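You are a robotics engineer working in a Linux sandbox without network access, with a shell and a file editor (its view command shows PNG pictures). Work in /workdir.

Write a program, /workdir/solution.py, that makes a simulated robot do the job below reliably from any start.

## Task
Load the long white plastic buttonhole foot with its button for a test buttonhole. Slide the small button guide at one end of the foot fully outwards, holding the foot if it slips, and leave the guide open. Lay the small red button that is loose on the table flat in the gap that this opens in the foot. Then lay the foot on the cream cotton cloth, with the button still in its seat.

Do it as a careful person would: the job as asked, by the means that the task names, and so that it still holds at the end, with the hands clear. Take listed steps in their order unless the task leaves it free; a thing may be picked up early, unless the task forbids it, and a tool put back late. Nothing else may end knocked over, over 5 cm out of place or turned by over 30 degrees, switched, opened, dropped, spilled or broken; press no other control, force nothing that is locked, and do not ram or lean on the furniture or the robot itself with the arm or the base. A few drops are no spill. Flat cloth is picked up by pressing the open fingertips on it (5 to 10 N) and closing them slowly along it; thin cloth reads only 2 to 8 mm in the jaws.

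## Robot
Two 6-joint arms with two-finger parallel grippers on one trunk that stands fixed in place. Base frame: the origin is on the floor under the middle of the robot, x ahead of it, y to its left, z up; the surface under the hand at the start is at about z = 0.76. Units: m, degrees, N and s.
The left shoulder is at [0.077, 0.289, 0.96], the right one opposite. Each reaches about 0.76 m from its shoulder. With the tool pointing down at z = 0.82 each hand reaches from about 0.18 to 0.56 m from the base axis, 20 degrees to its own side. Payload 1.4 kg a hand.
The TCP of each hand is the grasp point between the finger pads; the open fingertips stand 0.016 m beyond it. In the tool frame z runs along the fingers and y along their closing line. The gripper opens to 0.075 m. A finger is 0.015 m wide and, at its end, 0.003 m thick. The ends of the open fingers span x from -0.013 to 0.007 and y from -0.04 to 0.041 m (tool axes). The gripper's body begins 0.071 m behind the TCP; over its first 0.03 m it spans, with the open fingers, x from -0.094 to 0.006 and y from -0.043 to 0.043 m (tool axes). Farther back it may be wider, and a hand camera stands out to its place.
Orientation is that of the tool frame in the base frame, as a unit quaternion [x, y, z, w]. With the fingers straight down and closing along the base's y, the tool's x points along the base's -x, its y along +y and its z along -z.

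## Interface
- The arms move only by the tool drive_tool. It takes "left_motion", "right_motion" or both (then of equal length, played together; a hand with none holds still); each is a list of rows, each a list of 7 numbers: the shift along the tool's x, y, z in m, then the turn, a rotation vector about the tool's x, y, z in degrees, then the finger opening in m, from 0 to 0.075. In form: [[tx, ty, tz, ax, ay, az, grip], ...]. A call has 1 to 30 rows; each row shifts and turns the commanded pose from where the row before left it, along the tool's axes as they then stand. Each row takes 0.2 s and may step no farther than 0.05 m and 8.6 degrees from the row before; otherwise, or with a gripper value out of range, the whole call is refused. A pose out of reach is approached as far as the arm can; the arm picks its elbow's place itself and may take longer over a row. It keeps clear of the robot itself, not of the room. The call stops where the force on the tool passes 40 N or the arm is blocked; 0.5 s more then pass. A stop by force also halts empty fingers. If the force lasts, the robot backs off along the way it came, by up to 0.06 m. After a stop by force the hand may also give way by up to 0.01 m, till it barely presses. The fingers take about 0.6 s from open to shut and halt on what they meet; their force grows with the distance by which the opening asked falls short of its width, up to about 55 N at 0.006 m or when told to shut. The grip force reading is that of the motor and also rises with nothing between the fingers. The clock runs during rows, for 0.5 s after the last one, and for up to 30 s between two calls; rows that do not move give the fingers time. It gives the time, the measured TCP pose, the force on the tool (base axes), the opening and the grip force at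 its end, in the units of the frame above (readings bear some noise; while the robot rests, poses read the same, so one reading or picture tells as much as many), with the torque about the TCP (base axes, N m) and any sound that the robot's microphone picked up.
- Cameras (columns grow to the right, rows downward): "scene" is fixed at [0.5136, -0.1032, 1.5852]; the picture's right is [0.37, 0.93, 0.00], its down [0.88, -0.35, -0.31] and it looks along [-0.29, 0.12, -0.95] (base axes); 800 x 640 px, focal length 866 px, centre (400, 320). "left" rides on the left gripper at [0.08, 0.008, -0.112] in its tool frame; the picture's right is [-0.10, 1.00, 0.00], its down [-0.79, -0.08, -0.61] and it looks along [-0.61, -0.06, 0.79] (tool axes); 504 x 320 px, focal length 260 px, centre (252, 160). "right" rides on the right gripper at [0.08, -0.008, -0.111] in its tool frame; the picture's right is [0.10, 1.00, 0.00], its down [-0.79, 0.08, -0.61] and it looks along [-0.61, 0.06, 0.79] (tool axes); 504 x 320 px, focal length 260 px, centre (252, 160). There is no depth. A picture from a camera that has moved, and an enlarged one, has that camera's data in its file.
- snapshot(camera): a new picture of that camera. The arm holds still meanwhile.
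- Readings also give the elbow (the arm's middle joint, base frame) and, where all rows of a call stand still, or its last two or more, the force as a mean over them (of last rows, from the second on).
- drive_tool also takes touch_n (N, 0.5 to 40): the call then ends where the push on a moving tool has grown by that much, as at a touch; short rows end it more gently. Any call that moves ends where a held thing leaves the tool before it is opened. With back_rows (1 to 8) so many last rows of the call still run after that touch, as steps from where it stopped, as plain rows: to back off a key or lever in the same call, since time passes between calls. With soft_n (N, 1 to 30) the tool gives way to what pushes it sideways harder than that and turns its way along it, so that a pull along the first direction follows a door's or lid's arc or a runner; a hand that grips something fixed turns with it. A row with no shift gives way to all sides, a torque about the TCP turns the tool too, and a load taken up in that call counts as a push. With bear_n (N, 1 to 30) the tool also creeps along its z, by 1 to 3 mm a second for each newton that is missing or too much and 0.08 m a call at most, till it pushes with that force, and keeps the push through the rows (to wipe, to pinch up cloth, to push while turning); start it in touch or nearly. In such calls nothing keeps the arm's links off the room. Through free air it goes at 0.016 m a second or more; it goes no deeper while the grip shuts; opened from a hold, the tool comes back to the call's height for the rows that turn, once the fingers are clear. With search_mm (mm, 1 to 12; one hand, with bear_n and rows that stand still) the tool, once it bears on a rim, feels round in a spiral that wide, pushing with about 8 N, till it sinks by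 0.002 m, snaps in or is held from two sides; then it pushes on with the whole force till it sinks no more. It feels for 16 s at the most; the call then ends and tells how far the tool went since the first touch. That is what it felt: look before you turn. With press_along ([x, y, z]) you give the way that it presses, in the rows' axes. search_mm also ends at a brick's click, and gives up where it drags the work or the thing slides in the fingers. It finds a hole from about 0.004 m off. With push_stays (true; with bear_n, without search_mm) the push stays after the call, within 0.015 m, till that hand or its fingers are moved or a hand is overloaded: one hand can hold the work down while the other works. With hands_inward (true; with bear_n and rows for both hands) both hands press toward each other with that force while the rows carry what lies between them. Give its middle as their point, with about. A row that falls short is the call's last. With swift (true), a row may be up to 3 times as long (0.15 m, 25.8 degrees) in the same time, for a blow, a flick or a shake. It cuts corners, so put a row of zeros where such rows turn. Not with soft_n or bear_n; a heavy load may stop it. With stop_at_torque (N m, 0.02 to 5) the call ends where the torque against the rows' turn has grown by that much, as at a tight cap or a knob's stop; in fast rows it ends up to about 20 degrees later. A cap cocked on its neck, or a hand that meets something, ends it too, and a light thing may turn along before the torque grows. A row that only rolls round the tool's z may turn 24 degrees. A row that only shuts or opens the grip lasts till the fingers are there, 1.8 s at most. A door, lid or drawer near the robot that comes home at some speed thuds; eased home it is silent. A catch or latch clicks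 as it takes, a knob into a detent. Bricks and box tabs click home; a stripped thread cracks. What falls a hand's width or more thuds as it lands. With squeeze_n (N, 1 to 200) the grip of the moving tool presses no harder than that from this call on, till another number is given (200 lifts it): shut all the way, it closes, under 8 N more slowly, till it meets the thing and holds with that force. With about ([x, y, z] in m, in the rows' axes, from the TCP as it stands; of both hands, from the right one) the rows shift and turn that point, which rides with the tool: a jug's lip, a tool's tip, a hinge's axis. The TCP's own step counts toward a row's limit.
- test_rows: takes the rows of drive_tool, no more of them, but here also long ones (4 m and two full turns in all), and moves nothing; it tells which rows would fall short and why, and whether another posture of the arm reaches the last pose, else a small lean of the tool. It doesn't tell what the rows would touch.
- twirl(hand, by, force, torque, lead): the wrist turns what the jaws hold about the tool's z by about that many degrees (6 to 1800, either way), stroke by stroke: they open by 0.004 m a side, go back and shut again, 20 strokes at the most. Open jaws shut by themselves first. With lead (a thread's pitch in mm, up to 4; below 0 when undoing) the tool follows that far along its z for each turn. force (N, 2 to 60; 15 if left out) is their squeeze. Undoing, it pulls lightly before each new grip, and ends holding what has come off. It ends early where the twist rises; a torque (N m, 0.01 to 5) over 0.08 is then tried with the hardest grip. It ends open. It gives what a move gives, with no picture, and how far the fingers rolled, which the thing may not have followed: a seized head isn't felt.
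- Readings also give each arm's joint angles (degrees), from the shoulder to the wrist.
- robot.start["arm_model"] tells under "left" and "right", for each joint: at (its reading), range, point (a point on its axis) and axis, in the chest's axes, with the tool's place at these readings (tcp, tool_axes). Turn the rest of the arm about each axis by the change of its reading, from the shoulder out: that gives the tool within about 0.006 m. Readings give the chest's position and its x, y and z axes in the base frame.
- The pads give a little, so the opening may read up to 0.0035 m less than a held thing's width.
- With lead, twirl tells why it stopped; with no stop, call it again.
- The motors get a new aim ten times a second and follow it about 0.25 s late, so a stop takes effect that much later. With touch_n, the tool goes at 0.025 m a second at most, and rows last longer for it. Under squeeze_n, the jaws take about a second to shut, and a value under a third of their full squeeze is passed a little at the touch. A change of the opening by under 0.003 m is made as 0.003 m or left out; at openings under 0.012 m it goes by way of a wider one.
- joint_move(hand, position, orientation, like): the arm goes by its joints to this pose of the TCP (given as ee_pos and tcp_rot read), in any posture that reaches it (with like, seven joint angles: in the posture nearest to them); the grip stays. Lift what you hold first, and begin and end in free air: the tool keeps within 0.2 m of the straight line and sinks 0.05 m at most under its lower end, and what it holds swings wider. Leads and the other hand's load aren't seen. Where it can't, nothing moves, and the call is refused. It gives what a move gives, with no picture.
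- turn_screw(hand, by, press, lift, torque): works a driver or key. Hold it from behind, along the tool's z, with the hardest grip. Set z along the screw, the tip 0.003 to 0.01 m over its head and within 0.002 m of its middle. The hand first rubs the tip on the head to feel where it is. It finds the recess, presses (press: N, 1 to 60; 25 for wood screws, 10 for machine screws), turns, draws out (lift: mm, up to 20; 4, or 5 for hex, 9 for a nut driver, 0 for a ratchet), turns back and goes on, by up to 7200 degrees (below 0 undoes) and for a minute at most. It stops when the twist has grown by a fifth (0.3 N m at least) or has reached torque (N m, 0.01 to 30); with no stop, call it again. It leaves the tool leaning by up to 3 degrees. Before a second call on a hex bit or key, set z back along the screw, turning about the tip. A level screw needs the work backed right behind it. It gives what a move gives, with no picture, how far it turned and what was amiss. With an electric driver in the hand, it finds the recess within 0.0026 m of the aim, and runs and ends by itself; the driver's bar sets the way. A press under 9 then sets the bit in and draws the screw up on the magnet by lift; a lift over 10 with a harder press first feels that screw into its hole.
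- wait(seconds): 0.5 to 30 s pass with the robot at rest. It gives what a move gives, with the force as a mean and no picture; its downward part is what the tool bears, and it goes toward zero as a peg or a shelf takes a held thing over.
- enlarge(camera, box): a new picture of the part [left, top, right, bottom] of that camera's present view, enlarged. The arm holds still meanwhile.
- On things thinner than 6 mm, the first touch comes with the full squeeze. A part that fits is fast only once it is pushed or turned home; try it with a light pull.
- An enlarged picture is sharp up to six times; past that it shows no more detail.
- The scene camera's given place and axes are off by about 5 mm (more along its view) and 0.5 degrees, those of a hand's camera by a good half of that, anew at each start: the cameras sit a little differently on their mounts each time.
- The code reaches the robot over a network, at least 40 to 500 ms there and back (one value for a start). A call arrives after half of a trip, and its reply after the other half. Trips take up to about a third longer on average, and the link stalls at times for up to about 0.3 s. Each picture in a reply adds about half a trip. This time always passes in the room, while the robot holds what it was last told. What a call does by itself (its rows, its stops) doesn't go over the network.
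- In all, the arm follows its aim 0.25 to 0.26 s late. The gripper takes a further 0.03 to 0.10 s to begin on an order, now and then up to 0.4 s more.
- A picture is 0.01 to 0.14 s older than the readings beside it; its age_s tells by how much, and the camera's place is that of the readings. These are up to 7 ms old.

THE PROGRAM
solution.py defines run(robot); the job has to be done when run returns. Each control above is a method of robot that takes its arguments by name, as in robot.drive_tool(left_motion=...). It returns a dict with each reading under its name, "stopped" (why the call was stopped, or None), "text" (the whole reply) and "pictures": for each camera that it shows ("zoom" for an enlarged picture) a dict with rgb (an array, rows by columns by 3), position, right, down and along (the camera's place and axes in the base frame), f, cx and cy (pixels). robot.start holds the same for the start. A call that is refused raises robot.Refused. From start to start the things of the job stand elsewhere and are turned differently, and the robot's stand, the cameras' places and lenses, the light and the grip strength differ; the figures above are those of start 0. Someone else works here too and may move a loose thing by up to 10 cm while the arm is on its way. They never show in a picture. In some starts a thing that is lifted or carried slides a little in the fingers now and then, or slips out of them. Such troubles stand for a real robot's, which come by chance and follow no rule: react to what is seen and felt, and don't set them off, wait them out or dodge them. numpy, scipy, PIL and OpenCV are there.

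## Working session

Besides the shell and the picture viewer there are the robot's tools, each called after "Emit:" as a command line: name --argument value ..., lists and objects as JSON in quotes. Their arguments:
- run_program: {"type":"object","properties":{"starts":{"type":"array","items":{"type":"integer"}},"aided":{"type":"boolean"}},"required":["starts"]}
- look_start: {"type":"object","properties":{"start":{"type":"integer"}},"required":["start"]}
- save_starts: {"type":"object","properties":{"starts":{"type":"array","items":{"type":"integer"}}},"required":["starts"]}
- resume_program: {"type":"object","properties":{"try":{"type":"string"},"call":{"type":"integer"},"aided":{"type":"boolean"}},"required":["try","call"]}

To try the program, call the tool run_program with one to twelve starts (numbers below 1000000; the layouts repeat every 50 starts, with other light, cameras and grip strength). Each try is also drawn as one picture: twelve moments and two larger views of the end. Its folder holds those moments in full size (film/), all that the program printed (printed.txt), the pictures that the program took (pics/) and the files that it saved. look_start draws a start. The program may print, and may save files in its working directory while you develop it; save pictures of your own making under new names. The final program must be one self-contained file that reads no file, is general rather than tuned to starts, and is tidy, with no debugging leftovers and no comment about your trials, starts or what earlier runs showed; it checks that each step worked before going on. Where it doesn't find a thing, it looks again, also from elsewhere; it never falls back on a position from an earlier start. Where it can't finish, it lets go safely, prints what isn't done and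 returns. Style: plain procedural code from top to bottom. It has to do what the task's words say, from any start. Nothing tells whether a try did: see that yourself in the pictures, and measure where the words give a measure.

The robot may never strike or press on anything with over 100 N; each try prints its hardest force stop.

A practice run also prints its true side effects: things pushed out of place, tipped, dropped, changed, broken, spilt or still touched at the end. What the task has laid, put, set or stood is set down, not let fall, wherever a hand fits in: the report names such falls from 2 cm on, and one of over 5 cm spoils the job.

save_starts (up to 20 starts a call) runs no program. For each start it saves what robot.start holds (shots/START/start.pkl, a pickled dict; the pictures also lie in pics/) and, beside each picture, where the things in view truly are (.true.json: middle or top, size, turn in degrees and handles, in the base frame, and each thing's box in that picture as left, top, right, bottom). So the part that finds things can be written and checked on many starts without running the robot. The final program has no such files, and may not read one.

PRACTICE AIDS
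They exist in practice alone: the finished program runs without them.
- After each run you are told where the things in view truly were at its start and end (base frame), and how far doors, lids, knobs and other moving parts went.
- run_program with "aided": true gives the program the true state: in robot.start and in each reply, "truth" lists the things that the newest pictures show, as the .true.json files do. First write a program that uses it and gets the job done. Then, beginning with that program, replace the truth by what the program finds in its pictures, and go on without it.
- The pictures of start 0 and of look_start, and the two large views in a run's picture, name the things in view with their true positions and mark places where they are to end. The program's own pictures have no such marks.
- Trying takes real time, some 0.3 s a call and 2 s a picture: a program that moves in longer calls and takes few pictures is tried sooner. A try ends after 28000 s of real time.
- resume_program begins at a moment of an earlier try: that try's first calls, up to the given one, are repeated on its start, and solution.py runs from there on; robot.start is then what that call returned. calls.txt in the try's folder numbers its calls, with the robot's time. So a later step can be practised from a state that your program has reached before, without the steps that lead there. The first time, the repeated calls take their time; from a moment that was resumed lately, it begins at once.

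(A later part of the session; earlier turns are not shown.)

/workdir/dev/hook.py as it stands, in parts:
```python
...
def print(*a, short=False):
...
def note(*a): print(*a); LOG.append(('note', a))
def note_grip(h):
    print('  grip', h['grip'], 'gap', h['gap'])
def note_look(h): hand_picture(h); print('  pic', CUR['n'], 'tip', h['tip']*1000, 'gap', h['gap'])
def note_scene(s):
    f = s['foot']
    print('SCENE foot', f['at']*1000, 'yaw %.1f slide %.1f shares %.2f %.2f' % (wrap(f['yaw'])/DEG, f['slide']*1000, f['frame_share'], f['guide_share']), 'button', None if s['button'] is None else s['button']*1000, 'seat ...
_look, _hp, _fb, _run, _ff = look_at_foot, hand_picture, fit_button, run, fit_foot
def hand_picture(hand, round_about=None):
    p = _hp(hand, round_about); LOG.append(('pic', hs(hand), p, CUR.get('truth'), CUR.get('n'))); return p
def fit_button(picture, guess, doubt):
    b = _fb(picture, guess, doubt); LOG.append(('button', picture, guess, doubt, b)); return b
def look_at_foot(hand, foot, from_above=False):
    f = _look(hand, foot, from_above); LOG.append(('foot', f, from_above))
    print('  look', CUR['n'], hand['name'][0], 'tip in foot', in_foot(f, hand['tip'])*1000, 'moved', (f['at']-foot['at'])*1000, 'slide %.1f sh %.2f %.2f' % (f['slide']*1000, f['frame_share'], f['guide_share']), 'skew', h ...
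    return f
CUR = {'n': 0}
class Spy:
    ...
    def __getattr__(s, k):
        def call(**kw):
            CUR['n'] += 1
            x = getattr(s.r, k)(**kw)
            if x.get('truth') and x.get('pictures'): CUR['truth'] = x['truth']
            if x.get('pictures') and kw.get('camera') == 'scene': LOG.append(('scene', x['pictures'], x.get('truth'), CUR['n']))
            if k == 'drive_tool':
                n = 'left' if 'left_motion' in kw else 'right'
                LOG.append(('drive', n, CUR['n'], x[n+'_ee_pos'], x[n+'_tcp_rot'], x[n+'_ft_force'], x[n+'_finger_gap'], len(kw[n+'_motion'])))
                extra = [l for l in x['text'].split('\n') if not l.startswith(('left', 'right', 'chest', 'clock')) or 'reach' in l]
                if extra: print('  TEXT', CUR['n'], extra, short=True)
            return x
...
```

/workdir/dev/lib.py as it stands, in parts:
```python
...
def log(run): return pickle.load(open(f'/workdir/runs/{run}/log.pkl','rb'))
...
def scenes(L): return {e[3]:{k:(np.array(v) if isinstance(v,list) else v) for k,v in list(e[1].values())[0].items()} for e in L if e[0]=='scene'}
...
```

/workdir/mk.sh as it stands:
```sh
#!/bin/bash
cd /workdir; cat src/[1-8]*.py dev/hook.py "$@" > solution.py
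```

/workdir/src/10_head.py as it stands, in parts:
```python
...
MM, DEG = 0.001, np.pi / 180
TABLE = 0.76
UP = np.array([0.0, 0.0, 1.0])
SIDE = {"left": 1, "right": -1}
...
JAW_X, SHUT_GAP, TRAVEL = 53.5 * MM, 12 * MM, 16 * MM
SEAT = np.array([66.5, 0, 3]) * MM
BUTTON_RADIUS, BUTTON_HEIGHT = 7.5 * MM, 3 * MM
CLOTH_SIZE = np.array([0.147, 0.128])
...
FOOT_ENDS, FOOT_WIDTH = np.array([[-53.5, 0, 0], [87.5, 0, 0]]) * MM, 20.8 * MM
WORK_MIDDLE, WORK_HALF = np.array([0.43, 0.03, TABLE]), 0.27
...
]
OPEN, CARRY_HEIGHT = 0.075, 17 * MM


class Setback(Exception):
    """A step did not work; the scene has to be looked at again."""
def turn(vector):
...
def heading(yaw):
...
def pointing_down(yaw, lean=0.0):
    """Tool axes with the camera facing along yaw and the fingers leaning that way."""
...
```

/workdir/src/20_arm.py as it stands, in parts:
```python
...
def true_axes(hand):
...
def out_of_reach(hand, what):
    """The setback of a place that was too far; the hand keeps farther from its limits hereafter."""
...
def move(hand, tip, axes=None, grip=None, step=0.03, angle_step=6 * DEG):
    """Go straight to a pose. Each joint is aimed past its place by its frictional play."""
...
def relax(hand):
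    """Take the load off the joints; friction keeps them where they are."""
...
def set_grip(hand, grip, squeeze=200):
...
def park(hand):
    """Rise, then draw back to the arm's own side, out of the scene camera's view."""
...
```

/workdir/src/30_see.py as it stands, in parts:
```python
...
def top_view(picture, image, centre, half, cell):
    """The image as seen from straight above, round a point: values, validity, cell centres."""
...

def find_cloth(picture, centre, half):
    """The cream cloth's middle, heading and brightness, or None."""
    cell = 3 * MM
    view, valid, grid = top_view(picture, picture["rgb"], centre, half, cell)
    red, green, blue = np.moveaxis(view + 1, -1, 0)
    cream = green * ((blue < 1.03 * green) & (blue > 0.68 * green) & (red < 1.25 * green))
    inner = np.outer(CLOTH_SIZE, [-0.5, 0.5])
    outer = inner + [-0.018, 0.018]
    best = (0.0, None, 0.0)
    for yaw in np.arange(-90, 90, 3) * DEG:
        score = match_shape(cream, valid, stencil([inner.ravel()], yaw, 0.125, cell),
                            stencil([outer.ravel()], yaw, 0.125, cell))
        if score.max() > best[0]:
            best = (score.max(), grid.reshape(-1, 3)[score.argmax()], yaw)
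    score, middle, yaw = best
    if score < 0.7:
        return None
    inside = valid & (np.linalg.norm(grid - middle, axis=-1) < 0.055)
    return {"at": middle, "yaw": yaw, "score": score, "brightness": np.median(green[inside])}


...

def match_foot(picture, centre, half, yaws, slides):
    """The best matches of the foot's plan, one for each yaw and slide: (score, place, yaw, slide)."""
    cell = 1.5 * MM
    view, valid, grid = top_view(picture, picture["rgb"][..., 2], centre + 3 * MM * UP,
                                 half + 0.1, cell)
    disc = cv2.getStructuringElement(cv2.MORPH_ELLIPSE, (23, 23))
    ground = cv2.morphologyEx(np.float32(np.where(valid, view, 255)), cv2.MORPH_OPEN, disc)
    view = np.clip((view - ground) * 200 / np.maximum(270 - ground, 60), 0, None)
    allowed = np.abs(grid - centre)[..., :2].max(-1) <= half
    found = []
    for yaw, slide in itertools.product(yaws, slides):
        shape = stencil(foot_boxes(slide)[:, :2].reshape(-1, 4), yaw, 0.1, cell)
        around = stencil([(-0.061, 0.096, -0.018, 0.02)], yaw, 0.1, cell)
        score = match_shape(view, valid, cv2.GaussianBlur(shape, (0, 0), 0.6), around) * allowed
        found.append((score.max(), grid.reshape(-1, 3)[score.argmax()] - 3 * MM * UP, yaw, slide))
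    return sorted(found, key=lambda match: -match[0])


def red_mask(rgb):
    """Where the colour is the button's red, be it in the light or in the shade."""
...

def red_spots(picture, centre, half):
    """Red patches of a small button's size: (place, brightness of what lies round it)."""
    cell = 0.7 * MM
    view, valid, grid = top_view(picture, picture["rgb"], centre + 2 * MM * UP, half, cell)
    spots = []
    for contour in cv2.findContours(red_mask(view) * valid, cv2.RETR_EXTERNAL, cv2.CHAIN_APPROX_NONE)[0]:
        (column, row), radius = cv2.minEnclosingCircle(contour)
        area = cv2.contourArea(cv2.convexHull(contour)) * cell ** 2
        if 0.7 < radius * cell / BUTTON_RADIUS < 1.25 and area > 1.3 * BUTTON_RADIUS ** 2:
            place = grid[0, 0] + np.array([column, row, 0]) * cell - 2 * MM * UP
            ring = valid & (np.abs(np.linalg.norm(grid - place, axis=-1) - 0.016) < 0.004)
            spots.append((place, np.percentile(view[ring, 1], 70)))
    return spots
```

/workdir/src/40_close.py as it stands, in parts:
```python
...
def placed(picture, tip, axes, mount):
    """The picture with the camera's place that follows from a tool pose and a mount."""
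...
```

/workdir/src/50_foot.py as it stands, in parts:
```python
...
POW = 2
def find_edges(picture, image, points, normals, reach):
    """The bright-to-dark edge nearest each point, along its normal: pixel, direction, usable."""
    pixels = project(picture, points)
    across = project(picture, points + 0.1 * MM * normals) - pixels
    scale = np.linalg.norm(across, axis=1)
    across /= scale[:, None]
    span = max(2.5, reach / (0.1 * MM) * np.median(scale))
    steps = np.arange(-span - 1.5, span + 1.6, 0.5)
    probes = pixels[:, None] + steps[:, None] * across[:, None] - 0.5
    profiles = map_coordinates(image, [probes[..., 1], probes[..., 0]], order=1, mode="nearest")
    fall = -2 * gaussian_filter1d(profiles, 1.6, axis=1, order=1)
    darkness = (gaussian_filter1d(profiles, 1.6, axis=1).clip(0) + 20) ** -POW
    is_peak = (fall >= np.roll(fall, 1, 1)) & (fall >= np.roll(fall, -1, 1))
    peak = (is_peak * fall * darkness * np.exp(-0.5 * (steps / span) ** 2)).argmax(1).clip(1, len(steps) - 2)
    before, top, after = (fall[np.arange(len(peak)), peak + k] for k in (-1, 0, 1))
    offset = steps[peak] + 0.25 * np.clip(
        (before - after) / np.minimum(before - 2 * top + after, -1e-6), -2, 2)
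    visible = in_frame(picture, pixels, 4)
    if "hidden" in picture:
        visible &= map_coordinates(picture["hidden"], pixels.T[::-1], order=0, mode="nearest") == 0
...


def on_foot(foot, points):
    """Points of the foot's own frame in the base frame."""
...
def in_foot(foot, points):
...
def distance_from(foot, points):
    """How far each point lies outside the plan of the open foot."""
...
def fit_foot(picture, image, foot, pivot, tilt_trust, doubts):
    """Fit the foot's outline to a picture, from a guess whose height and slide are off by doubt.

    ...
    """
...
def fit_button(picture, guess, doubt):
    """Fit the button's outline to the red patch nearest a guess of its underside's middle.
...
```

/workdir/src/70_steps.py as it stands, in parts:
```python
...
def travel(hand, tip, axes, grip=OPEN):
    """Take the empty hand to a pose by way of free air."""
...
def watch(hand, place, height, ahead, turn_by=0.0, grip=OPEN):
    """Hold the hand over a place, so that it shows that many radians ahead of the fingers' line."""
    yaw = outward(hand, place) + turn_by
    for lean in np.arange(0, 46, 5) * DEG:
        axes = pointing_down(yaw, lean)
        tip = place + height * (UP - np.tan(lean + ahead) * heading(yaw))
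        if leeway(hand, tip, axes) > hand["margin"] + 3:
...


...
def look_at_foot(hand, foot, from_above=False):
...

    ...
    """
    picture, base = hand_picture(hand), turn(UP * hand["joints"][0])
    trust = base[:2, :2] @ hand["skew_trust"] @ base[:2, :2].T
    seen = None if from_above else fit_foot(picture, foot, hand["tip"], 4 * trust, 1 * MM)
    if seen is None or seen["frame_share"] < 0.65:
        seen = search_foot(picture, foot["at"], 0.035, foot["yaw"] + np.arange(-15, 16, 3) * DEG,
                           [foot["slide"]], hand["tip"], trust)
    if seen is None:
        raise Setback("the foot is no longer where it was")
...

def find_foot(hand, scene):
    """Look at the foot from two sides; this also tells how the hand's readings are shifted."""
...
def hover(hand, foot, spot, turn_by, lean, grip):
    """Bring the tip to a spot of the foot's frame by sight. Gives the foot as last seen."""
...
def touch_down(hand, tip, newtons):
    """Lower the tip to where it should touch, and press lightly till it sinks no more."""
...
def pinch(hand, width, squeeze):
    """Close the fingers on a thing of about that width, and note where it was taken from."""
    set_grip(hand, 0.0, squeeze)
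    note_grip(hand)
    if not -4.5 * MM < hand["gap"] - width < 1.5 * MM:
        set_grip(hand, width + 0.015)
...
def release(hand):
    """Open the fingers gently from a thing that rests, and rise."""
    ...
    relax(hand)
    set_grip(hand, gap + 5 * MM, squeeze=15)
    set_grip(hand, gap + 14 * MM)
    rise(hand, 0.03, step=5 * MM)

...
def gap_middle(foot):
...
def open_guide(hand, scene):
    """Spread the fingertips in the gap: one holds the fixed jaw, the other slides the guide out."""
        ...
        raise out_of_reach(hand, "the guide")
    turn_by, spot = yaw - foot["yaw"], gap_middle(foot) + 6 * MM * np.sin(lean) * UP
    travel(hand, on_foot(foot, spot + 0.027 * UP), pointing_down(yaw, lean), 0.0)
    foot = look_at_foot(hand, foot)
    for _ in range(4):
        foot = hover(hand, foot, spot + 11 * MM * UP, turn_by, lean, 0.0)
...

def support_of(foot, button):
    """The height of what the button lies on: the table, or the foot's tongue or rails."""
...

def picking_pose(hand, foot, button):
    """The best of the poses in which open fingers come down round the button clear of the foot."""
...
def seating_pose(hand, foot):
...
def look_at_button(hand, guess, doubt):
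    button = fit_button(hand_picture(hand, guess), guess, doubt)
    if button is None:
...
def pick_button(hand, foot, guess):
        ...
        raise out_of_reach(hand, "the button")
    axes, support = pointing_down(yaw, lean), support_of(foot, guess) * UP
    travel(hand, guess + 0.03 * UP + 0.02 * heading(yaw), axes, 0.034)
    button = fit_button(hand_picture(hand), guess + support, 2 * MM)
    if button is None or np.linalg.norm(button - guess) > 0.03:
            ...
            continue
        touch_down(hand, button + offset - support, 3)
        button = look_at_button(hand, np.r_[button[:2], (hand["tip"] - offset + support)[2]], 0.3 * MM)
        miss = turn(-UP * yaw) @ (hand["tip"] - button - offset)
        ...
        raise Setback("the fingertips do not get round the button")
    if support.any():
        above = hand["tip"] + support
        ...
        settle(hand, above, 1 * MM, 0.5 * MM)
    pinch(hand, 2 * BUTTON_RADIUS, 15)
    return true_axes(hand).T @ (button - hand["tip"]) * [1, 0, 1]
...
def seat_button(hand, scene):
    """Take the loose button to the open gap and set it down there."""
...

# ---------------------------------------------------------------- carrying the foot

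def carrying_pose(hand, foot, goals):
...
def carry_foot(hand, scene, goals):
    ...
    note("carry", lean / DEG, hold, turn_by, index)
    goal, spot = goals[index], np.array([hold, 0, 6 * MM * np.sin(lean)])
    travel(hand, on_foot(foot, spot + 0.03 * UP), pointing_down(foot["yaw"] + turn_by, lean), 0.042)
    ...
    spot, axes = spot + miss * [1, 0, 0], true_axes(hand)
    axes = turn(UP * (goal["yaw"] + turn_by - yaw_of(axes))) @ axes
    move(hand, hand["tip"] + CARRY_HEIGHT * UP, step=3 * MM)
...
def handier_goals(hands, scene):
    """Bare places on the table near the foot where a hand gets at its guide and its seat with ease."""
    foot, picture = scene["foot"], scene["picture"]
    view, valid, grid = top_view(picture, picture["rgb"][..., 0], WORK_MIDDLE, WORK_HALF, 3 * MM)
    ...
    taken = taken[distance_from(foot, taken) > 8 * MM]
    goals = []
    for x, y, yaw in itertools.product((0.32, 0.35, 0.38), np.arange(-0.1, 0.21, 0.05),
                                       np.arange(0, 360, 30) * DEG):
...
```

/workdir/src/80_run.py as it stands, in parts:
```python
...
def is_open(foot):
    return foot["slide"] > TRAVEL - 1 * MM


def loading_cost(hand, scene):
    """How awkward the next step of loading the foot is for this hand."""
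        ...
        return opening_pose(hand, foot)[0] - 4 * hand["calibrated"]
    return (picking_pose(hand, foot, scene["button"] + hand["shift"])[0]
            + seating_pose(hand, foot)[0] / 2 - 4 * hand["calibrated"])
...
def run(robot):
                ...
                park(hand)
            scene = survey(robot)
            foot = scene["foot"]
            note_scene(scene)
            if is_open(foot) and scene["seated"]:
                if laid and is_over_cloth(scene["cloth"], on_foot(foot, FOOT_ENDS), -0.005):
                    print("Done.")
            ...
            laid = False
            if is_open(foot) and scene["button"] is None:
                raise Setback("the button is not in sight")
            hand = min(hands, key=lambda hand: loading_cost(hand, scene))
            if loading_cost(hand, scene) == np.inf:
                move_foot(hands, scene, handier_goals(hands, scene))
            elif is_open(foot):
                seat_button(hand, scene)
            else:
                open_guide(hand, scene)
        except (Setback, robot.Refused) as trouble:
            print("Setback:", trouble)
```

```bash
cd /workdir; python - <<'E'
s=open('src/30_see.py').read()
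s=s.replace('''def find_cloth(picture, centre, half):
    """The cream cloth's middle, heading and brightness, or None."""
    cell = 3 * MM
    view, valid, grid = top_view(picture, picture["rgb"], centre, half, cell)
    red, green, blue = np.moveaxis(view + 1, -1, 0)
    cream = green * ((blue < 1.03 * green) & (blue > 0.68 * green) & (red < 1.25 * green))
''','''def is_cream(rgb):
    red, green, blue = np.moveaxis(rgb + 1, -1, 0)
    return (blue < 1.03 * green) & (blue > 0.68 * green) & (red < 1.25 * green)


def find_cloth(picture):
    """The cream cloth's middle and heading, or None."""
    cell = 3 * MM
    view, valid, grid = top_view(picture, picture["rgb"], WORK_MIDDLE, WORK_HALF + 0.1, cell)
    cream = view[..., 1] * is_cream(view)
''')
s=s.replace('''    if score < 0.7:
        return None
    inside = valid & (np.linalg.norm(grid - middle, axis=-1) < 0.055)
    return {"at": middle, "yaw": yaw, "score": score, "brightness": np.median(green[inside])}
''','''    return {"at": middle, "yaw": yaw, "score": score} if score > 0.7 else None


def is_over_cloth(cloth, points, border):
    local = (np.asarray(points) - cloth["at"]) @ turn(UP * cloth["yaw"])
    return (np.abs(local[..., :2]) < CLOTH_SIZE / 2 - border).all(-1)


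def foot_images(picture, centre):
    """Images in which the white foot is brighter than its ground.

    The blue channel serves on the dark table; on the cloth, the blue beyond what its cream has.
    """
    _, green, blue = np.moveaxis(np.float32(picture["rgb"]), -1, 0)
    view, valid, _ = top_view(picture, picture["rgb"], centre, 0.07, 2 * MM)
    cream = view[valid & is_cream(view) & (view[..., 1] > 80)]
    if len(cream) <= 0.3 * valid.sum():
        return [blue]
    tint = np.percentile(cream[:, 2] / cream[:, 1], 35)
    return [blue, cv2.GaussianBlur(4 * (blue - tint * green) + 40, (0, 0), 0.7).clip(0, 255)]
''')
s=s.replace('''def match_foot(picture, centre, half, yaws, slides):''','''def match_foot(picture, image, centre, half, yaws, slides):''')
s=s.replace('''top_view(picture, picture["rgb"][..., 2], centre + 3 * MM * UP,
                                 half + 0.1, cell)''','''top_view(picture, image, centre + 3 * MM * UP, half + 0.1, cell)''')
s=s.replace('''    return sorted(found, key=lambda match: -match[0])
''','''    return sorted(found, key=lambda match: -match[0])
''')
a=s.index('def red_spots(')
s=s[:a]+'''def red_spots(picture):
    """The places of red patches of a small button's size."""
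    cell = 0.7 * MM
    view, valid, grid = top_view(picture, picture["rgb"], WORK_MIDDLE + 2 * MM * UP, WORK_HALF, cell)
    spots = []
    for contour in cv2.findContours(red_mask(view) * valid, cv2.RETR_EXTERNAL, cv2.CHAIN_APPROX_NONE)[0]:
        (column, row), radius = cv2.minEnclosingCircle(contour)
        area = cv2.contourArea(cv2.convexHull(contour)) * cell ** 2
        if 0.7 < radius * cell / BUTTON_RADIUS < 1.25 and area > 1.3 * BUTTON_RADIUS ** 2:
            spots.append(grid[0, 0] + np.array([column, row, 0]) * cell - 2 * MM * UP)
    return spots


def cluttered(picture):
    """Points of the work area, and for each whether it shows anything but the bare table."""
    view, valid, grid = top_view(picture, picture["rgb"], WORK_MIDDLE, WORK_HALF + 0.04, 3 * MM)
    bare = cv2.medianBlur(np.uint8(np.where(valid[..., None], view, np.median(view[valid], 0))), 99)
    return grid[valid], (view - bare).max(-1)[valid] > 28


'''
open('src/30_see.py','w').write(s)

s=open('src/50_foot.py').read()
s=s.replace("POW = 2\n\n\n","")
s=s.replace('''    darkness = (gaussian_filter1d(profiles, 1.6, axis=1).clip(0) + 20) ** -POW
    is_peak = (fall >= np.roll(fall, 1, 1)) & (fall >= np.roll(fall, -1, 1))
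    peak = (is_peak * fall * darkness * np.exp(-0.5 * (steps / span) ** 2)).argmax(1).clip(1, len(steps) - 2)
''','''    # An edge that ends in the dark is favoured over the crease above a shaded side face.
    merit = fall * np.exp(-0.5 * (steps / span) ** 2) / (gaussian_filter1d(profiles, 1.6, axis=1) + 20) ** 2
    is_peak = (fall >= np.roll(fall, 1, 1)) & (fall >= np.roll(fall, -1, 1))
    peak = (is_peak * merit).argmax(1).clip(1, len(steps) - 2)
''')
s=s.replace("from a guess whose height and slide are off by doubt.","from a guess whose height and slide are off by doubts.")
open('src/50_foot.py','w').write(s)

s=open('src/40_close.py').read()
s=s.replace('''def hand_picture(hand, round_about=None):
    """A new picture of the hand's camera, whole or enlarged, with the gripper marked as hidden."""
    robot, name, tip, axes = hand["robot"], hand["name"], hand["tip"], true_axes(hand)
    if round_about is None:
        picture = robot.snapshot(camera=name)["pictures"][name]
    else:
        whole = placed(hand["lens"], tip, axes, hand["mount"])
        picture = enlarge(robot, name, whole, [round_about], 36)
''','''def hand_picture(hand, points=None, border=36):
    """A new picture of the hand's camera, whole or enlarged, with the gripper marked as hidden."""
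    robot, name, tip, axes = hand["robot"], hand["name"], hand["tip"], true_axes(hand)
    if points is None:
        picture = robot.snapshot(camera=name)["pictures"][name]
    else:
        picture = enlarge(robot, name, placed(hand["lens"], tip, axes, hand["mount"]), points, border)
''')
open('src/40_close.py','w').write(s)
s=open('dev/hook.py').read()
s=s.replace("def hand_picture(hand, round_about=None):\n    p = _hp(hand, round_about)","def hand_picture(hand, points=None, border=36):\n    p = _hp(hand, points, border)")
open('dev/hook.py','w').write(s)
E
cat > src/60_survey.py <<'E'
# ---------------------------------------------------------------- surveying the table

def best_fit(fits):
    """Of some fits of the foot the one that its picture bears out best, or None if none is sound."""
    sound = [foot for foot in fits if foot and foot["frame_share"] > 0.6 and foot["guide_share"] > 0.4]
    return max(sound, key=lambda foot: foot["frame_share"] + foot["guide_share"] / 3, default=None)


def search_foot(picture, centre, yaws, slides, pivot, tilt_trust):
    """Match the foot's plan, then fit its outline to the best matches. Gives the foot, or None."""
    doubts = (6 * MM, 6 * MM if len(slides) > 1 else 0.1 * MM)
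    return best_fit(fit_foot(picture, image, {"at": at, "yaw": yaw, "slide": slide}, pivot, tilt_trust, doubts)
                    for image in foot_images(picture, centre)
                    for score, at, yaw, slide in match_foot(picture, image, centre, 0.04, yaws, slides)[:2]
                    if score > 0.35)


def overview(robot, hand, whole=None, points=None, border=0):
    """A picture of the scene camera, or else of a hand's: whole, or enlarged round some points."""
    if hand:
        picture = hand_picture(hand, None if whole is None else points + hand["shift"], border)
        return dict(picture, position=picture["position"] - hand["shift"])
    if whole is None:
        return robot.snapshot(camera="scene")["pictures"]["scene"]
    return enlarge(robot, "scene", whole, points, border)


def on_table(picture, point):
    """Where the line of sight through a point meets the table."""
    ray = point - picture["position"]
    return picture["position"] + ray * (TABLE - picture["position"][2]) / ray[2]


def survey_foot(robot, hand, whole, cloth):
    """The foot, measured in an enlarged picture, and where a button lies in its gap; or None."""
    yaws = np.arange(0, 180, 6) * DEG
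    matches = match_foot(whole, whole["rgb"][..., 2], WORK_MIDDLE, WORK_HALF, yaws, [TRAVEL / 2])
    if cloth:
        zoom = overview(robot, hand, whole, [cloth["at"] + 0.11 * heading(2 * yaw) for yaw in yaws])
        matches += match_foot(zoom, foot_images(zoom, cloth["at"])[-1], cloth["at"], 0.08, yaws, [TRAVEL / 2])
    tried = []
    for score, at, yaw, _ in sorted(matches, key=lambda match: -match[0]):
        if score < 0.3 or len(tried) == 4 or any(np.linalg.norm(at - place) < 0.02 for place in tried):
            continue
        tried.append(at)
        zoom = overview(robot, hand, whole, at + np.outer([-0.11, 0.11], heading(yaw)), 25)
        foot = search_foot(zoom, at, yaw + np.array([-6, -3, 0, 3, 6, 174, 177, 180, 183, 186]) * DEG,
                           np.linspace(0, TRAVEL, 5), at, np.eye(2) / ((3 if hand else 1) * DEG) ** 2)
        if foot:
            return dict(foot, at=on_table(zoom, foot["at"]), button=button_in_gap(zoom, foot))
    return None


def button_in_gap(picture, foot):
    """The place, in the foot's frame, of a button that lies between the jaws; or None."""
    button = fit_button(picture, on_foot(foot, SEAT), 0.5 * MM)
    if button is None:
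        return None
    x, y, z = in_foot(foot, button)
    room = SHUT_GAP + foot["slide"] - 2 * BUTTON_RADIUS
    between = abs(x - JAW_X - BUTTON_RADIUS - room / 2) < room / 2 + 0.7 * MM
    return np.array([x, y, z]) if between and abs(y) < 9 * MM else None


def survey_button(robot, hand, whole, cloth, foot):
    """The place of the loose red button, which unlike those in the dish has little round it; or None."""
    points, clutter = cluttered(whole)
    clutter &= ~is_over_cloth(cloth, points, -0.012) & (distance_from(foot, points) > 5 * MM)
    for place in sorted(red_spots(whole), key=lambda spot: np.linalg.norm(spot - foot["at"])):
        if clutter[np.abs(np.linalg.norm(points - place, axis=1) - 0.024) < 0.012].mean() < 0.35:
            zoom = overview(robot, hand, whole, [place])
            view, _, _ = top_view(zoom, zoom["rgb"], place + 2 * MM * UP, 4.5 * MM, 0.5 * MM)
            red, _, blue = np.median(view, axis=(0, 1))
            if blue < 0.5 * red and fit_button(zoom, place, 3 * MM) is not None:
                return place
    return None


def survey(robot, hands):
    """The cloth, the foot and the button: by the scene camera, and failing that by the hands'."""
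    cloth = foot = button = None
    scene_picture = overview(robot, None)
    for hand, ahead in [(None, 0), *itertools.product(hands, (-0.07, 0.09))]:
        if hand and not watch(hand, WORK_MIDDLE + [ahead, 0.05 * SIDE[hand["name"]], 0], 0.17, 15 * DEG):
            continue
        whole = overview(robot, hand) if hand else scene_picture
        cloth = cloth or find_cloth(whole)
        foot = foot or survey_foot(robot, hand, whole, cloth)
        if cloth and foot and foot["button"] is None:
            button = survey_button(robot, hand, whole, cloth, foot)
        if hand:
            park(hand)
        if cloth and foot and (button is not None or foot["button"] is not None):
            return {"picture": scene_picture, "cloth": cloth, "foot": foot, "button": button}
    raise Setback(f"the {'cloth' if not cloth else 'foot' if not foot else 'button'} is not in sight")


E
python - <<'E'
s=open('/workdir/src/70_steps.py').read()
s=s.replace('''    seen = None if from_above else fit_foot(picture, foot, hand["tip"], 4 * trust, 1 * MM)
    if seen is None or seen["frame_share"] < 0.65:
        seen = search_foot(picture, foot["at"], 0.035, foot["yaw"] + np.arange(-15, 16, 3) * DEG,
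                           [foot["slide"]], hand["tip"], trust)
''','''    seen = None if from_above else best_fit(
        fit_foot(picture, image, foot, hand["tip"], 4 * trust, (1.5 * MM, 0.1 * MM))
        for image in foot_images(picture, foot["at"]))
    if seen is None or seen["frame_share"] < 0.85:
        seen = best_fit([seen, search_foot(picture, foot["at"], foot["yaw"] + np.arange(-15, 16, 3) * DEG,
                                           [foot["slide"]], hand["tip"], trust)])
''')
s=s.replace('''base[:2, :2]
    return seen
''','''base[:2, :2]
    return dict(seen, slide=foot["slide"])
''')
# pinch and release
s=s.replace('''    set_grip(hand, 0.0, squeeze)
    note_grip(hand)
''','''    set_grip(hand, 0.0, GENTLY)
    note_grip(hand)
    set_grip(hand, 0.0, squeeze)
    note_grip(hand)
''')
s=s.replace('''    set_grip(hand, gap + 5 * MM, squeeze=15)
    set_grip(hand, gap + 14 * MM)
''','''    for more in (3 * MM, 6 * MM, 9 * MM, 12 * MM):
        set_grip(hand, gap + more, GENTLY)
''')
s=s.replace('''    turn_by, spot = yaw - foot["yaw"], gap_middle(foot) + 6 * MM * np.sin(lean) * UP
''','''    turn_by, spot = yaw - foot["yaw"], gap_middle(foot) + 6 * MM * np.sin(lean) * UP
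    if scene["foot"]["button"] is not None:
        spot[2] += BUTTON_HEIGHT
''')
a=s.index('def support_of('); b=s.index('def picking_pose(')
s=s[:a]+s[b:]
s=s.replace('fit_button(hand_picture(hand, guess), guess','fit_button(hand_picture(hand, [guess]), guess')
s=s.replace('''    axes, support = pointing_down(yaw, lean), support_of(foot, guess) * UP
''','''    axes = pointing_down(yaw, lean)
''')
s=s.replace("guess + support, 2 * MM","guess, 2 * MM").replace("button + offset - support, 3)","button + offset, 3)").replace('(hand["tip"] - offset + support)[2]','hand["tip"][2] - offset[2]')
a=s.index('    if support.any():'); b=s.index('    pinch(hand, 2 * BUTTON_RADIUS, 15)')
s=s[:a]+s[b:]
s=s.replace('''# ---------------------------------------------------------------- carrying the foot
''','''def straddle(hand, foot, along, turn_by, lean, grip):
    """Stand the open fingertips on the table on both sides of the foot. Gives the tip's spot."""
    spot = np.array([along, 0, 6 * MM * np.sin(lean)])
    travel(hand, on_foot(foot, spot + 0.03 * UP), pointing_down(foot["yaw"] + turn_by, lean), grip)
    foot = look_at_foot(hand, foot)
    for _ in range(4):
        foot = hover(hand, foot, spot + 13 * MM * UP, turn_by, lean, grip)
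        touch_down(hand, on_foot(foot, spot), 1.5)
        relax(hand)
        foot = look_at_foot(hand, foot)
        miss = in_foot(foot, hand["tip"]) - spot
        note("straddle", miss * 1000)
        if (np.abs(miss[:2]) < [4 * MM, 2.5 * MM]).all() and miss[2] < 3 * MM:
            return spot + miss * [1, 0, 0]
        move(hand, hand["tip"] + 13 * MM * UP, step=4 * MM)
    raise Setback("the fingertips do not get down beside the foot")


def centre_button(hand, scene):
    """Nudge a button that overhangs its seat back to the middle by closing the fingers round it."""
    foot = find_foot(hand, scene)
    cost, yaw, lean = seating_pose(hand, foot)
    if cost == np.inf:
        raise out_of_reach(hand, "the seat")
    along = np.clip(scene["foot"]["button"][0], SEAT[0] - 2 * MM, SEAT[0] + 2 * MM)
    straddle(hand, foot, along, yaw - foot["yaw"], lean, 0.042)
    for grip in np.arange(0.038, 0.016, -0.003):
        set_grip(hand, grip, GENTLY)
    release(hand)


# ---------------------------------------------------------------- carrying the foot
''')
a=s.index('    goal, spot = goals[index]'); b=s.index('    axes = turn(UP * (goal["yaw"] + turn_by')
s=s[:a]+'''    spot = straddle(hand, foot, hold, turn_by, lean, 0.034)
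    pinch(hand, FOOT_WIDTH, 20)
    goal, axes = goals[index], true_axes(hand)
'''+s[b:]
a=s.index('    foot, picture = scene["foot"], scene["picture"]'); b=s.index('    goals = []\n    for x, y, yaw')
s=s[:a]+'''    foot, (points, clutter) = scene["foot"], cluttered(scene["picture"])
    taken = points[clutter & (distance_from(foot, points) > 8 * MM) | is_over_cloth(scene["cloth"], points, 0)]
'''+s[b:]
open('/workdir/src/70_steps.py','w').write(s)
s=open('/workdir/src/10_head.py').read()
s=s.replace("OPEN, CARRY_HEIGHT = 0.075, 17 * MM","OPEN, CARRY_HEIGHT = 0.075, 17 * MM\nGENTLY = 4                                     # a squeeze in N at which the fingers move slowly")
open('/workdir/src/10_head.py','w').write(s)
s=open('/workdir/src/80_run.py').read()
s=s.replace('''    return (picking_pose(''','''    if foot["button"] is not None:
        return seating_pose(hand, foot)[0] - 4 * hand["calibrated"]
    return (picking_pose(''')
s=s.replace("scene = survey(robot)","scene = survey(robot, hands)")
s=s.replace('''if is_open(foot) and scene["seated"]:''','''if is_open(foot) and is_loaded(foot):''')
s=s.replace("on_foot(foot, FOOT_ENDS), -0.005):","on_foot(foot, FOOT_ENDS), -0.005).all():")
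s=s.replace('''            if is_open(foot) and scene["button"] is None:
                raise Setback("the button is not in sight")
''','')
s=s.replace('''            elif is_open(foot):
                seat_button(hand, scene)
            else:
                open_guide(hand, scene)
''','''            elif not is_open(foot):
                open_guide(hand, scene)
            elif foot["button"] is None:
                seat_button(hand, scene)
            else:
                centre_button(hand, scene)
''')
s=s.replace('''def loading_cost(''','''def is_loaded(foot):
    return foot["button"] is not None and abs(foot["button"][1]) < 4 * MM


def loading_cost(''')
open('/workdir/src/80_run.py','w').write(s)
s=open('/workdir/dev/hook.py').read()
s=s.replace("'seated', s['seated']","'in gap', None if f['button'] is None else f['button']*1000")
s=s.replace("print('  grip', h['grip'], 'gap', h['gap'])","print('  grip', CUR['n'], h['grip'], 'gap', h['gap'], h['tip']*1000, CUR['t'])")
s=s.replace("            if x.get('truth') and x.get('pictures')","            CUR['t'] = x.get('clock')\n            if x.get('truth') and x.get('pictures')")
open('/workdir/dev/hook.py','w').write(s)
E
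cd /workdir; cat > dev/t.py <<'E'
exec(open('dev/lib.py').read())
class Fake:
    def __init__(s,p,zs): s.p=p; s.zs=zs
    def snapshot(s,camera): return {'pictures':{'scene':s.p}}
    def enlarge(s,camera,box):
        p=s.p; l,t,r,b=box; k=p['rgb'].shape[1]/(r-l)
        M=np.array([[k,0,-l*k+(k-1)/2],[0,k,-t*k+(k-1)/2]])
        im=cv2.warpAffine(p['rgb'],M,p['rgb'].shape[1::-1],flags=cv2.INTER_CUBIC)
        return {'pictures':{'zoom':s.zs or dict(p,rgb=im,f=p['f']*k,cx=(p['cx']-l)*k,cy=(p['cy']-t)*k)}}
for r,n,z in (('015_start18',117,118),('015_start4',191,192),('015_start18',5,None),('015_start18',150,None),('015_start18',195,None)):
    S=scenes(log(r)); t0=time.time()
    try: sc=survey(Fake(S[n],S.get(z)),[]); f=sc['foot']; print(r,n,f['at']*1000,f['yaw']/DEG,f['slide']*1000,f['frame_share'],f['guide_share'],None if f['button'] is None else f['button']*1000,sc['button'],time.time()-t0)
    except Setback as e: print(r,n,e)
E
python dev/t.py; ./mk.sh
```

```text
015_start18 117 [524.7  -22.11 760.  ] 139.36986449687714 16.13342638515595 1.0 1.0 [66.22 -6.01  2.99] None 4.6814186573028564
015_start4 191 [459.89 -25.22 760.  ] 42.75941497974252 15.484949743983417 0.9819819819819819 1.0 [65.1   0.69  2.99] None 4.692907333374023
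015_start18 5 [331.25 -26.51 760.  ] 121.8324395797433 -1.2741404598041357 0.8917431192660551 0.5666666666666667 None [0.41 0.07 0.76] 4.014633417129517
015_start18 150 the button is not in sight
015_start18 195 the button is not in sight
```

```bash
cd /workdir; python - <<'E'
s=open('/workdir/src/80_run.py').read()
s=s.replace('''    return foot["slide"] > TRAVEL - 1 * MM''','''    return foot["slide"] > TRAVEL - (1 if foot["button"] is None else 1.5) * MM''')
open('/workdir/src/80_run.py','w').write(s)
E
./mk.sh
```

```text
(no output)
```

Emit:
run_program --starts '[18,39,19]' --aided true

```text
start 18: the program ran to its end; ended at 206 s after 137 calls; force stops 0; side effects: none; picture: runs/016_start18/film.png
truly, at the start (base frame, m): button guide plate middle [0.308, 0.02, 0.763], slid to 0.012 (shut 0.012, open 0.028); small button middle [0.413, 0.074, 0.761], turned -134.0 degrees; button seat top [0.304, 0.029, 0.763], turned 32.0 degrees; white buttonhole foot middle [0.337, -0.027, 0.764], turned 32.0 degrees; cotton sample piece middle [0.52, -0.018, 0.76], its own corners [[0.441, 0.047, 0.761], [0.447, -0.081, 0.76], [0.594, -0.08, 0.761], [0.588, 0.047, 0.76]], 100% lying open; lint brush middle [0.449, 0.258, 0.763], turned -78.0 degrees; cloth offcut middle [0.489, 0.167, 0.761], its own corners [[0.448, 0.193, 0.76], [0.48, 0.13, 0.76], [0.529, 0.142, 0.76], [0.497, 0.205, 0.76]], 100% lying open; thimble middle [0.53, 0.265, 0.771], turned -90.0 degrees; buttonhole foot carriage middle [0.352, -0.048, 0.762], slid to -0.0 (shut 0.0, open 0.034); tailors chalk middle [0.569, 0.122, 0.763], turned -64.0 degrees; large button middle [0.644, 0.201, 0.765], turned -55.0 degrees; small button middle [0.641, 0.165, 0.765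], turned -11.0 degrees; small button middle [0.46, -0.122, 0.761], turned -27.0 degrees; large button middle [0.659, 0.249, 0.765], turned -22.0 degrees; small button middle [0.663, 0.231, 0.765], turned -25.0 degrees; small button middle [0.661, 0.194, 0.765], turned -51.0 degrees
truly, at the end (base frame, m): button guide plate middle [0.476, 0.024, 0.764], slid to 0.028 (shut 0.012, open 0.028); small button middle [0.483, 0.022, 0.765], turned -146.0 degrees; button seat top [0.481, 0.021, 0.764], turned 50.0 degrees; white buttonhole foot middle [0.53, -0.023, 0.765], turned 50.0 degrees; cotton sample piece middle [0.52, -0.018, 0.76], its own corners [[0.442, 0.047, 0.761], [0.447, -0.08, 0.76], [0.594, -0.08, 0.761], [0.589, 0.047, 0.76]], 100% lying open; lint brush middle [0.449, 0.258, 0.763], turned -78.0 degrees; start and stop key middle [0.587, -0.325, 0.946], slid to -0.0 (shut 0.0, open 0.003); reverse key middle [0.587, -0.325, 0.972], slid to -0.0 (shut 0.0, open 0.003); spare bobbin middle [0.525, -0.275, 0.766], turned -52.0 degrees; thimble middle [0.53, 0.265, 0.771], turned -90.0 degrees; creased cotton piece middle [0.528, 0.531, 0.773], its own corners [[0.423, 0.663, 0.774], [0.417, 0.42, 0.783], [0.617, 0.406, 0.774], [0.627, 0.649, 0.773]], 100% lying open; zigzag presser foot middle [0.514, -0.215, 0.763], turned -90.0 degrees; pressing board middle [0.525, 0.535, 0.766], turned -90.0 degrees; cloth offcut middle [0.489, 0.167, 0.761], its own corners [[0.448, 0.193, 0.76], [0.48, 0.13, 0.76], [0.529, 0.142, 0.76], [0.497, 0.205, 0.76]], 100% lying open; small button middle [0.46, -0.122, 0.761], turned -27.0 degrees; bobbin cover latch middle [0.619, -0.321, 0.847], slid to -0.0 (shut 0.0, open 0.003)
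truly, parts that move: button guide plate slides from 12 (shut) to 28 (open) mm: 12 at the start, 12 to 28 on the way, 28 at the end; buttonhole foot carriage slides from 0 (shut) to 34 (open) mm: -0 at the start, -0 to -0 on the way, 0 at the end; reverse key slides from 0 (shut) to 3 (open) mm: -0 at the start, -0 to -0 on the way, -0 at the end; start and stop key slides from 0 (shut) to 3 (open) mm: -0 at the start, -0 to -0 on the way, -0 at the end; accessory tray slides from 0 (shut) to 100 (open) mm: 0 at the start, 0 to 0 on the way, 0 at the end; bobbin cover latch slides from 0 (shut) to 3 (open) mm: -0 at the start, -0 to -0 on the way, -0 at the end
Done.

start 39: the program ran to its end; ended at 326 s after 212 calls; force stops 0; side effects: none; picture: runs/016_start39/film.png
truly, at the start (base frame, m): button guide plate middle [0.257, 0.052, 0.763], slid to 0.012 (shut 0.012, open 0.028); small button middle [0.28, 0.114, 0.761], turned -115.0 degrees; button seat top [0.247, 0.053, 0.763], turned 90.0 degrees; white buttonhole foot middle [0.312, 0.05, 0.764], turned 90.0 degrees; cotton sample piece middle [0.47, 0.032, 0.76], its own corners [[0.391, 0.097, 0.761], [0.397, -0.031, 0.76], [0.544, -0.03, 0.761], [0.538, 0.098, 0.76]], 100% lying open; small button middle [0.41, -0.072, 0.761], turned -27.0 degrees; lint brush middle [0.399, 0.308, 0.763], turned -78.0 degrees; buttonhole foot carriage middle [0.338, 0.052, 0.762], slid to -0.0 (shut 0.0, open 0.034); thimble middle [0.48, 0.315, 0.771], turned -90.0 degrees; cloth offcut middle [0.439, 0.218, 0.761], its own corners [[0.398, 0.243, 0.76], [0.43, 0.18, 0.76], [0.479, 0.192, 0.76], [0.447, 0.255, 0.76]], 100% lying open; zigzag presser foot middle [0.465, -0.165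, 0.763], turned -90.0 degrees; large button middle [0.515, -0.065, 0.761], turned -77.0 degrees; spare bobbin middle [0.475, -0.225, 0.766], turned -52.0 degrees; tailors chalk middle [0.519, 0.172, 0.763], turned -64.0 degrees; start and stop key middle [0.537, -0.275, 0.946], slid to -0.0 (shut 0.0, open 0.003); reverse key middle [0.537, -0.275, 0.972], slid to -0.0 (shut 0.0, open 0.003)
truly, at the end (base frame, m): button guide plate middle [0.207, 0.088, 0.763], slid to 0.0128 (shut 0.012, open 0.028); small button middle [0.28, 0.114, 0.761], turned -115.0 degrees; button seat top [0.197, 0.09, 0.763], turned 85.0 degrees; white buttonhole foot middle [0.262, 0.082, 0.764], turned 85.0 degrees; cotton sample piece middle [0.47, 0.032, 0.76], its own corners [[0.391, 0.097, 0.761], [0.397, -0.031, 0.76], [0.544, -0.03, 0.761], [0.538, 0.098, 0.76]], 100% lying open; buttonhole foot carriage middle [0.288, 0.081, 0.762], slid to -0.0 (shut 0.0, open 0.034); small button middle [0.41, -0.072, 0.761], turned -27.0 degrees; cloth offcut middle [0.439, 0.218, 0.761], its own corners [[0.398, 0.243, 0.76], [0.43, 0.18, 0.76], [0.479, 0.192, 0.76], [0.447, 0.255, 0.76]], 100% lying open; lint brush middle [0.399, 0.308, 0.763], turned -78.0 degrees; start and stop key middle [0.537, -0.275, 0.946], slid to -0.0 (shut 0.0, open 0.003); reverse key middle [0.537, -0.275, 0.972], slid to -0.0 (shut 0.0, open 0.003); tailors chalk middle [0.519, 0.172, 0.763], turned -64.0 degrees; spare bobbin middle [0.475, -0.225, 0.766], turned -52.0 degrees; large button middle [0.515, -0.065, 0.761], turned -77.0 degrees; bobbin cover middle [0.573, -0.3, 0.847], turned -90.0 degrees; sewing machine middle [0.592, -0.37, 0.937], turned -90.0 degrees
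truly, parts that move: button guide plate slides from 12 (shut) to 28 (open) mm: 12 at the start, 12 to 12.8 on the way, 12.8 at the end; buttonhole foot carriage slides from 0 (shut) to 34 (open) mm: -0 at the start, -0 to 0.1 on the way, -0 at the end; start and stop key slides from 0 (shut) to 3 (open) mm: -0 at the start, -0 to -0 on the way, -0 at the end; reverse key slides from 0 (shut) to 3 (open) mm: -0 at the start, -0 to -0 on the way, -0 at the end; accessory tray slides from 0 (shut) to 100 (open) mm: 0 at the start, 0 to 0 on the way, 0 at the end; bobbin cover latch slides from 0 (shut) to 3 (open) mm: -0 at the start, -0 to -0 on the way, -0 at the end
Setback: the fingers closed on nothing, or on the wrong thing
Setback: the foot is no longer where it was
Setback: the fingers closed on nothing, or on the wrong thing
Setback: the fingers closed on nothing, or on the wrong thing
Setback: the fingers closed on nothing, or on the wrong thing
Setback: the fingers closed on nothing, or on the wrong thing
Setback: the fingers closed on nothing, or on the wrong thing
Setback: the fingers closed on nothing, or on the wrong thing

start 19: the program ran to its end; ended at 200 s after 136 calls; force stops 0; side effects: none; picture: runs/016_start19/film.png
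truly, at the start (base frame, m): button guide plate middle [0.415, -0.118, 0.763], slid to 0.012 (shut 0.012, open 0.028); small button middle [0.344, -0.01, 0.761], turned 91.0 degrees; button seat top [0.425, -0.12, 0.763], turned -98.0 degrees; white buttonhole foot middle [0.36, -0.109, 0.764], turned -98.0 degrees; cotton sample piece middle [0.52, -0.068, 0.76], its own corners [[0.441, -0.003, 0.761], [0.447, -0.131, 0.76], [0.594, -0.13, 0.761], [0.588, -0.003, 0.76]], 100% lying open; buttonhole foot carriage middle [0.335, -0.107, 0.762], slid to -0.0 (shut 0.0, open 0.034); cloth offcut middle [0.489, 0.117, 0.761], its own corners [[0.448, 0.143, 0.76], [0.48, 0.08, 0.76], [0.529, 0.092, 0.76], [0.497, 0.155, 0.76]], 100% lying open; small button middle [0.46, -0.172, 0.761], turned -27.0 degrees; lint brush middle [0.449, 0.208, 0.763], turned -78.0 degrees; tailors chalk middle [0.569, 0.072, 0.763], turned -64.0 degrees; zigzag presser foot middle [0.514, -0.265, 0.763], turned -90.0 degrees; thimble middle [0.53, 0.215, 0.771], turned -90.0 degrees; spare bobbin middle [0.525, -0.325, 0.766], turned -52.0 degrees; large button middle [0.565, -0.165, 0.761], turned -77.0 degrees; bobbin cover latch middle [0.619, -0.371, 0.847], slid to -0.0 (shut 0.0, open 0.003); accessory tray middle [0.621, -0.346, 0.812], slid to 0.0 (shut 0.0, open 0.1)
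truly, at the end (base frame, m): button guide plate middle [0.484, -0.033, 0.764], slid to 0.028 (shut 0.012, open 0.028); small button middle [0.488, -0.035, 0.765], turned -176.0 degrees; button seat top [0.489, -0.036, 0.764], turned 49.0 degrees; white buttonhole foot middle [0.537, -0.08, 0.765], turned 49.0 degrees; cotton sample piece middle [0.522, -0.065, 0.76], its own corners [[0.445, 0.001, 0.761], [0.448, -0.127, 0.76], [0.595, -0.129, 0.761], [0.592, -0.001, 0.76]], 100% lying open; lint brush middle [0.449, 0.208, 0.763], turned -78.0 degrees; spare bobbin middle [0.525, -0.325, 0.766], turned -52.0 degrees; creased cotton piece middle [0.528, 0.481, 0.773], its own corners [[0.423, 0.613, 0.774], [0.417, 0.37, 0.783], [0.617, 0.356, 0.774], [0.627, 0.599, 0.773]], 100% lying open; pressing board middle [0.525, 0.485, 0.766], turned -90.0 degrees; zigzag presser foot middle [0.514, -0.265, 0.763], turned -90.0 degrees; small button middle [0.46, -0.172, 0.761], turned -27.0 degrees; thimble middle [0.53, 0.215, 0.771], turned -90.0 degrees; bobbin cover latch middle [0.619, -0.371, 0.847], slid to -0.0 (shut 0.0, open 0.003); bobbin cover middle [0.623, -0.401, 0.847], turned -90.0 degrees; accessory tray middle [0.621, -0.346, 0.812], slid to 0.0 (shut 0.0, open 0.1); needle bar middle [0.65, -0.401, 0.918], slid to 0.0 (shut 0.0, open 0.03)
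truly, parts that move: button guide plate slides from 12 (shut) to 28 (open) mm: 12 at the start, 12 to 28 on the way, 28 at the end; buttonhole foot carriage slides from 0 (shut) to 34 (open) mm: -0 at the start, -0.1 to 0.1 on the way, -0 at the end; bobbin cover latch slides from 0 (shut) to 3 (open) mm: -0 at the start, -0 to -0 on the way, -0 at the end; accessory tray slides from 0 (shut) to 100 (open) mm: 0 at the start, 0 to 0 on the way, 0 at the end; presser foot lever turns from 0 (shut) to 55 (open) degrees: 0.8 at the start, 0.8 to 0.8 on the way, 0.8 at the end; needle bar slides from 0 (shut) to 30 (open) mm: 0 at the start, 0 to 0 on the way, 0 at the end
Setback: the foot is no longer where it was
Done.
```

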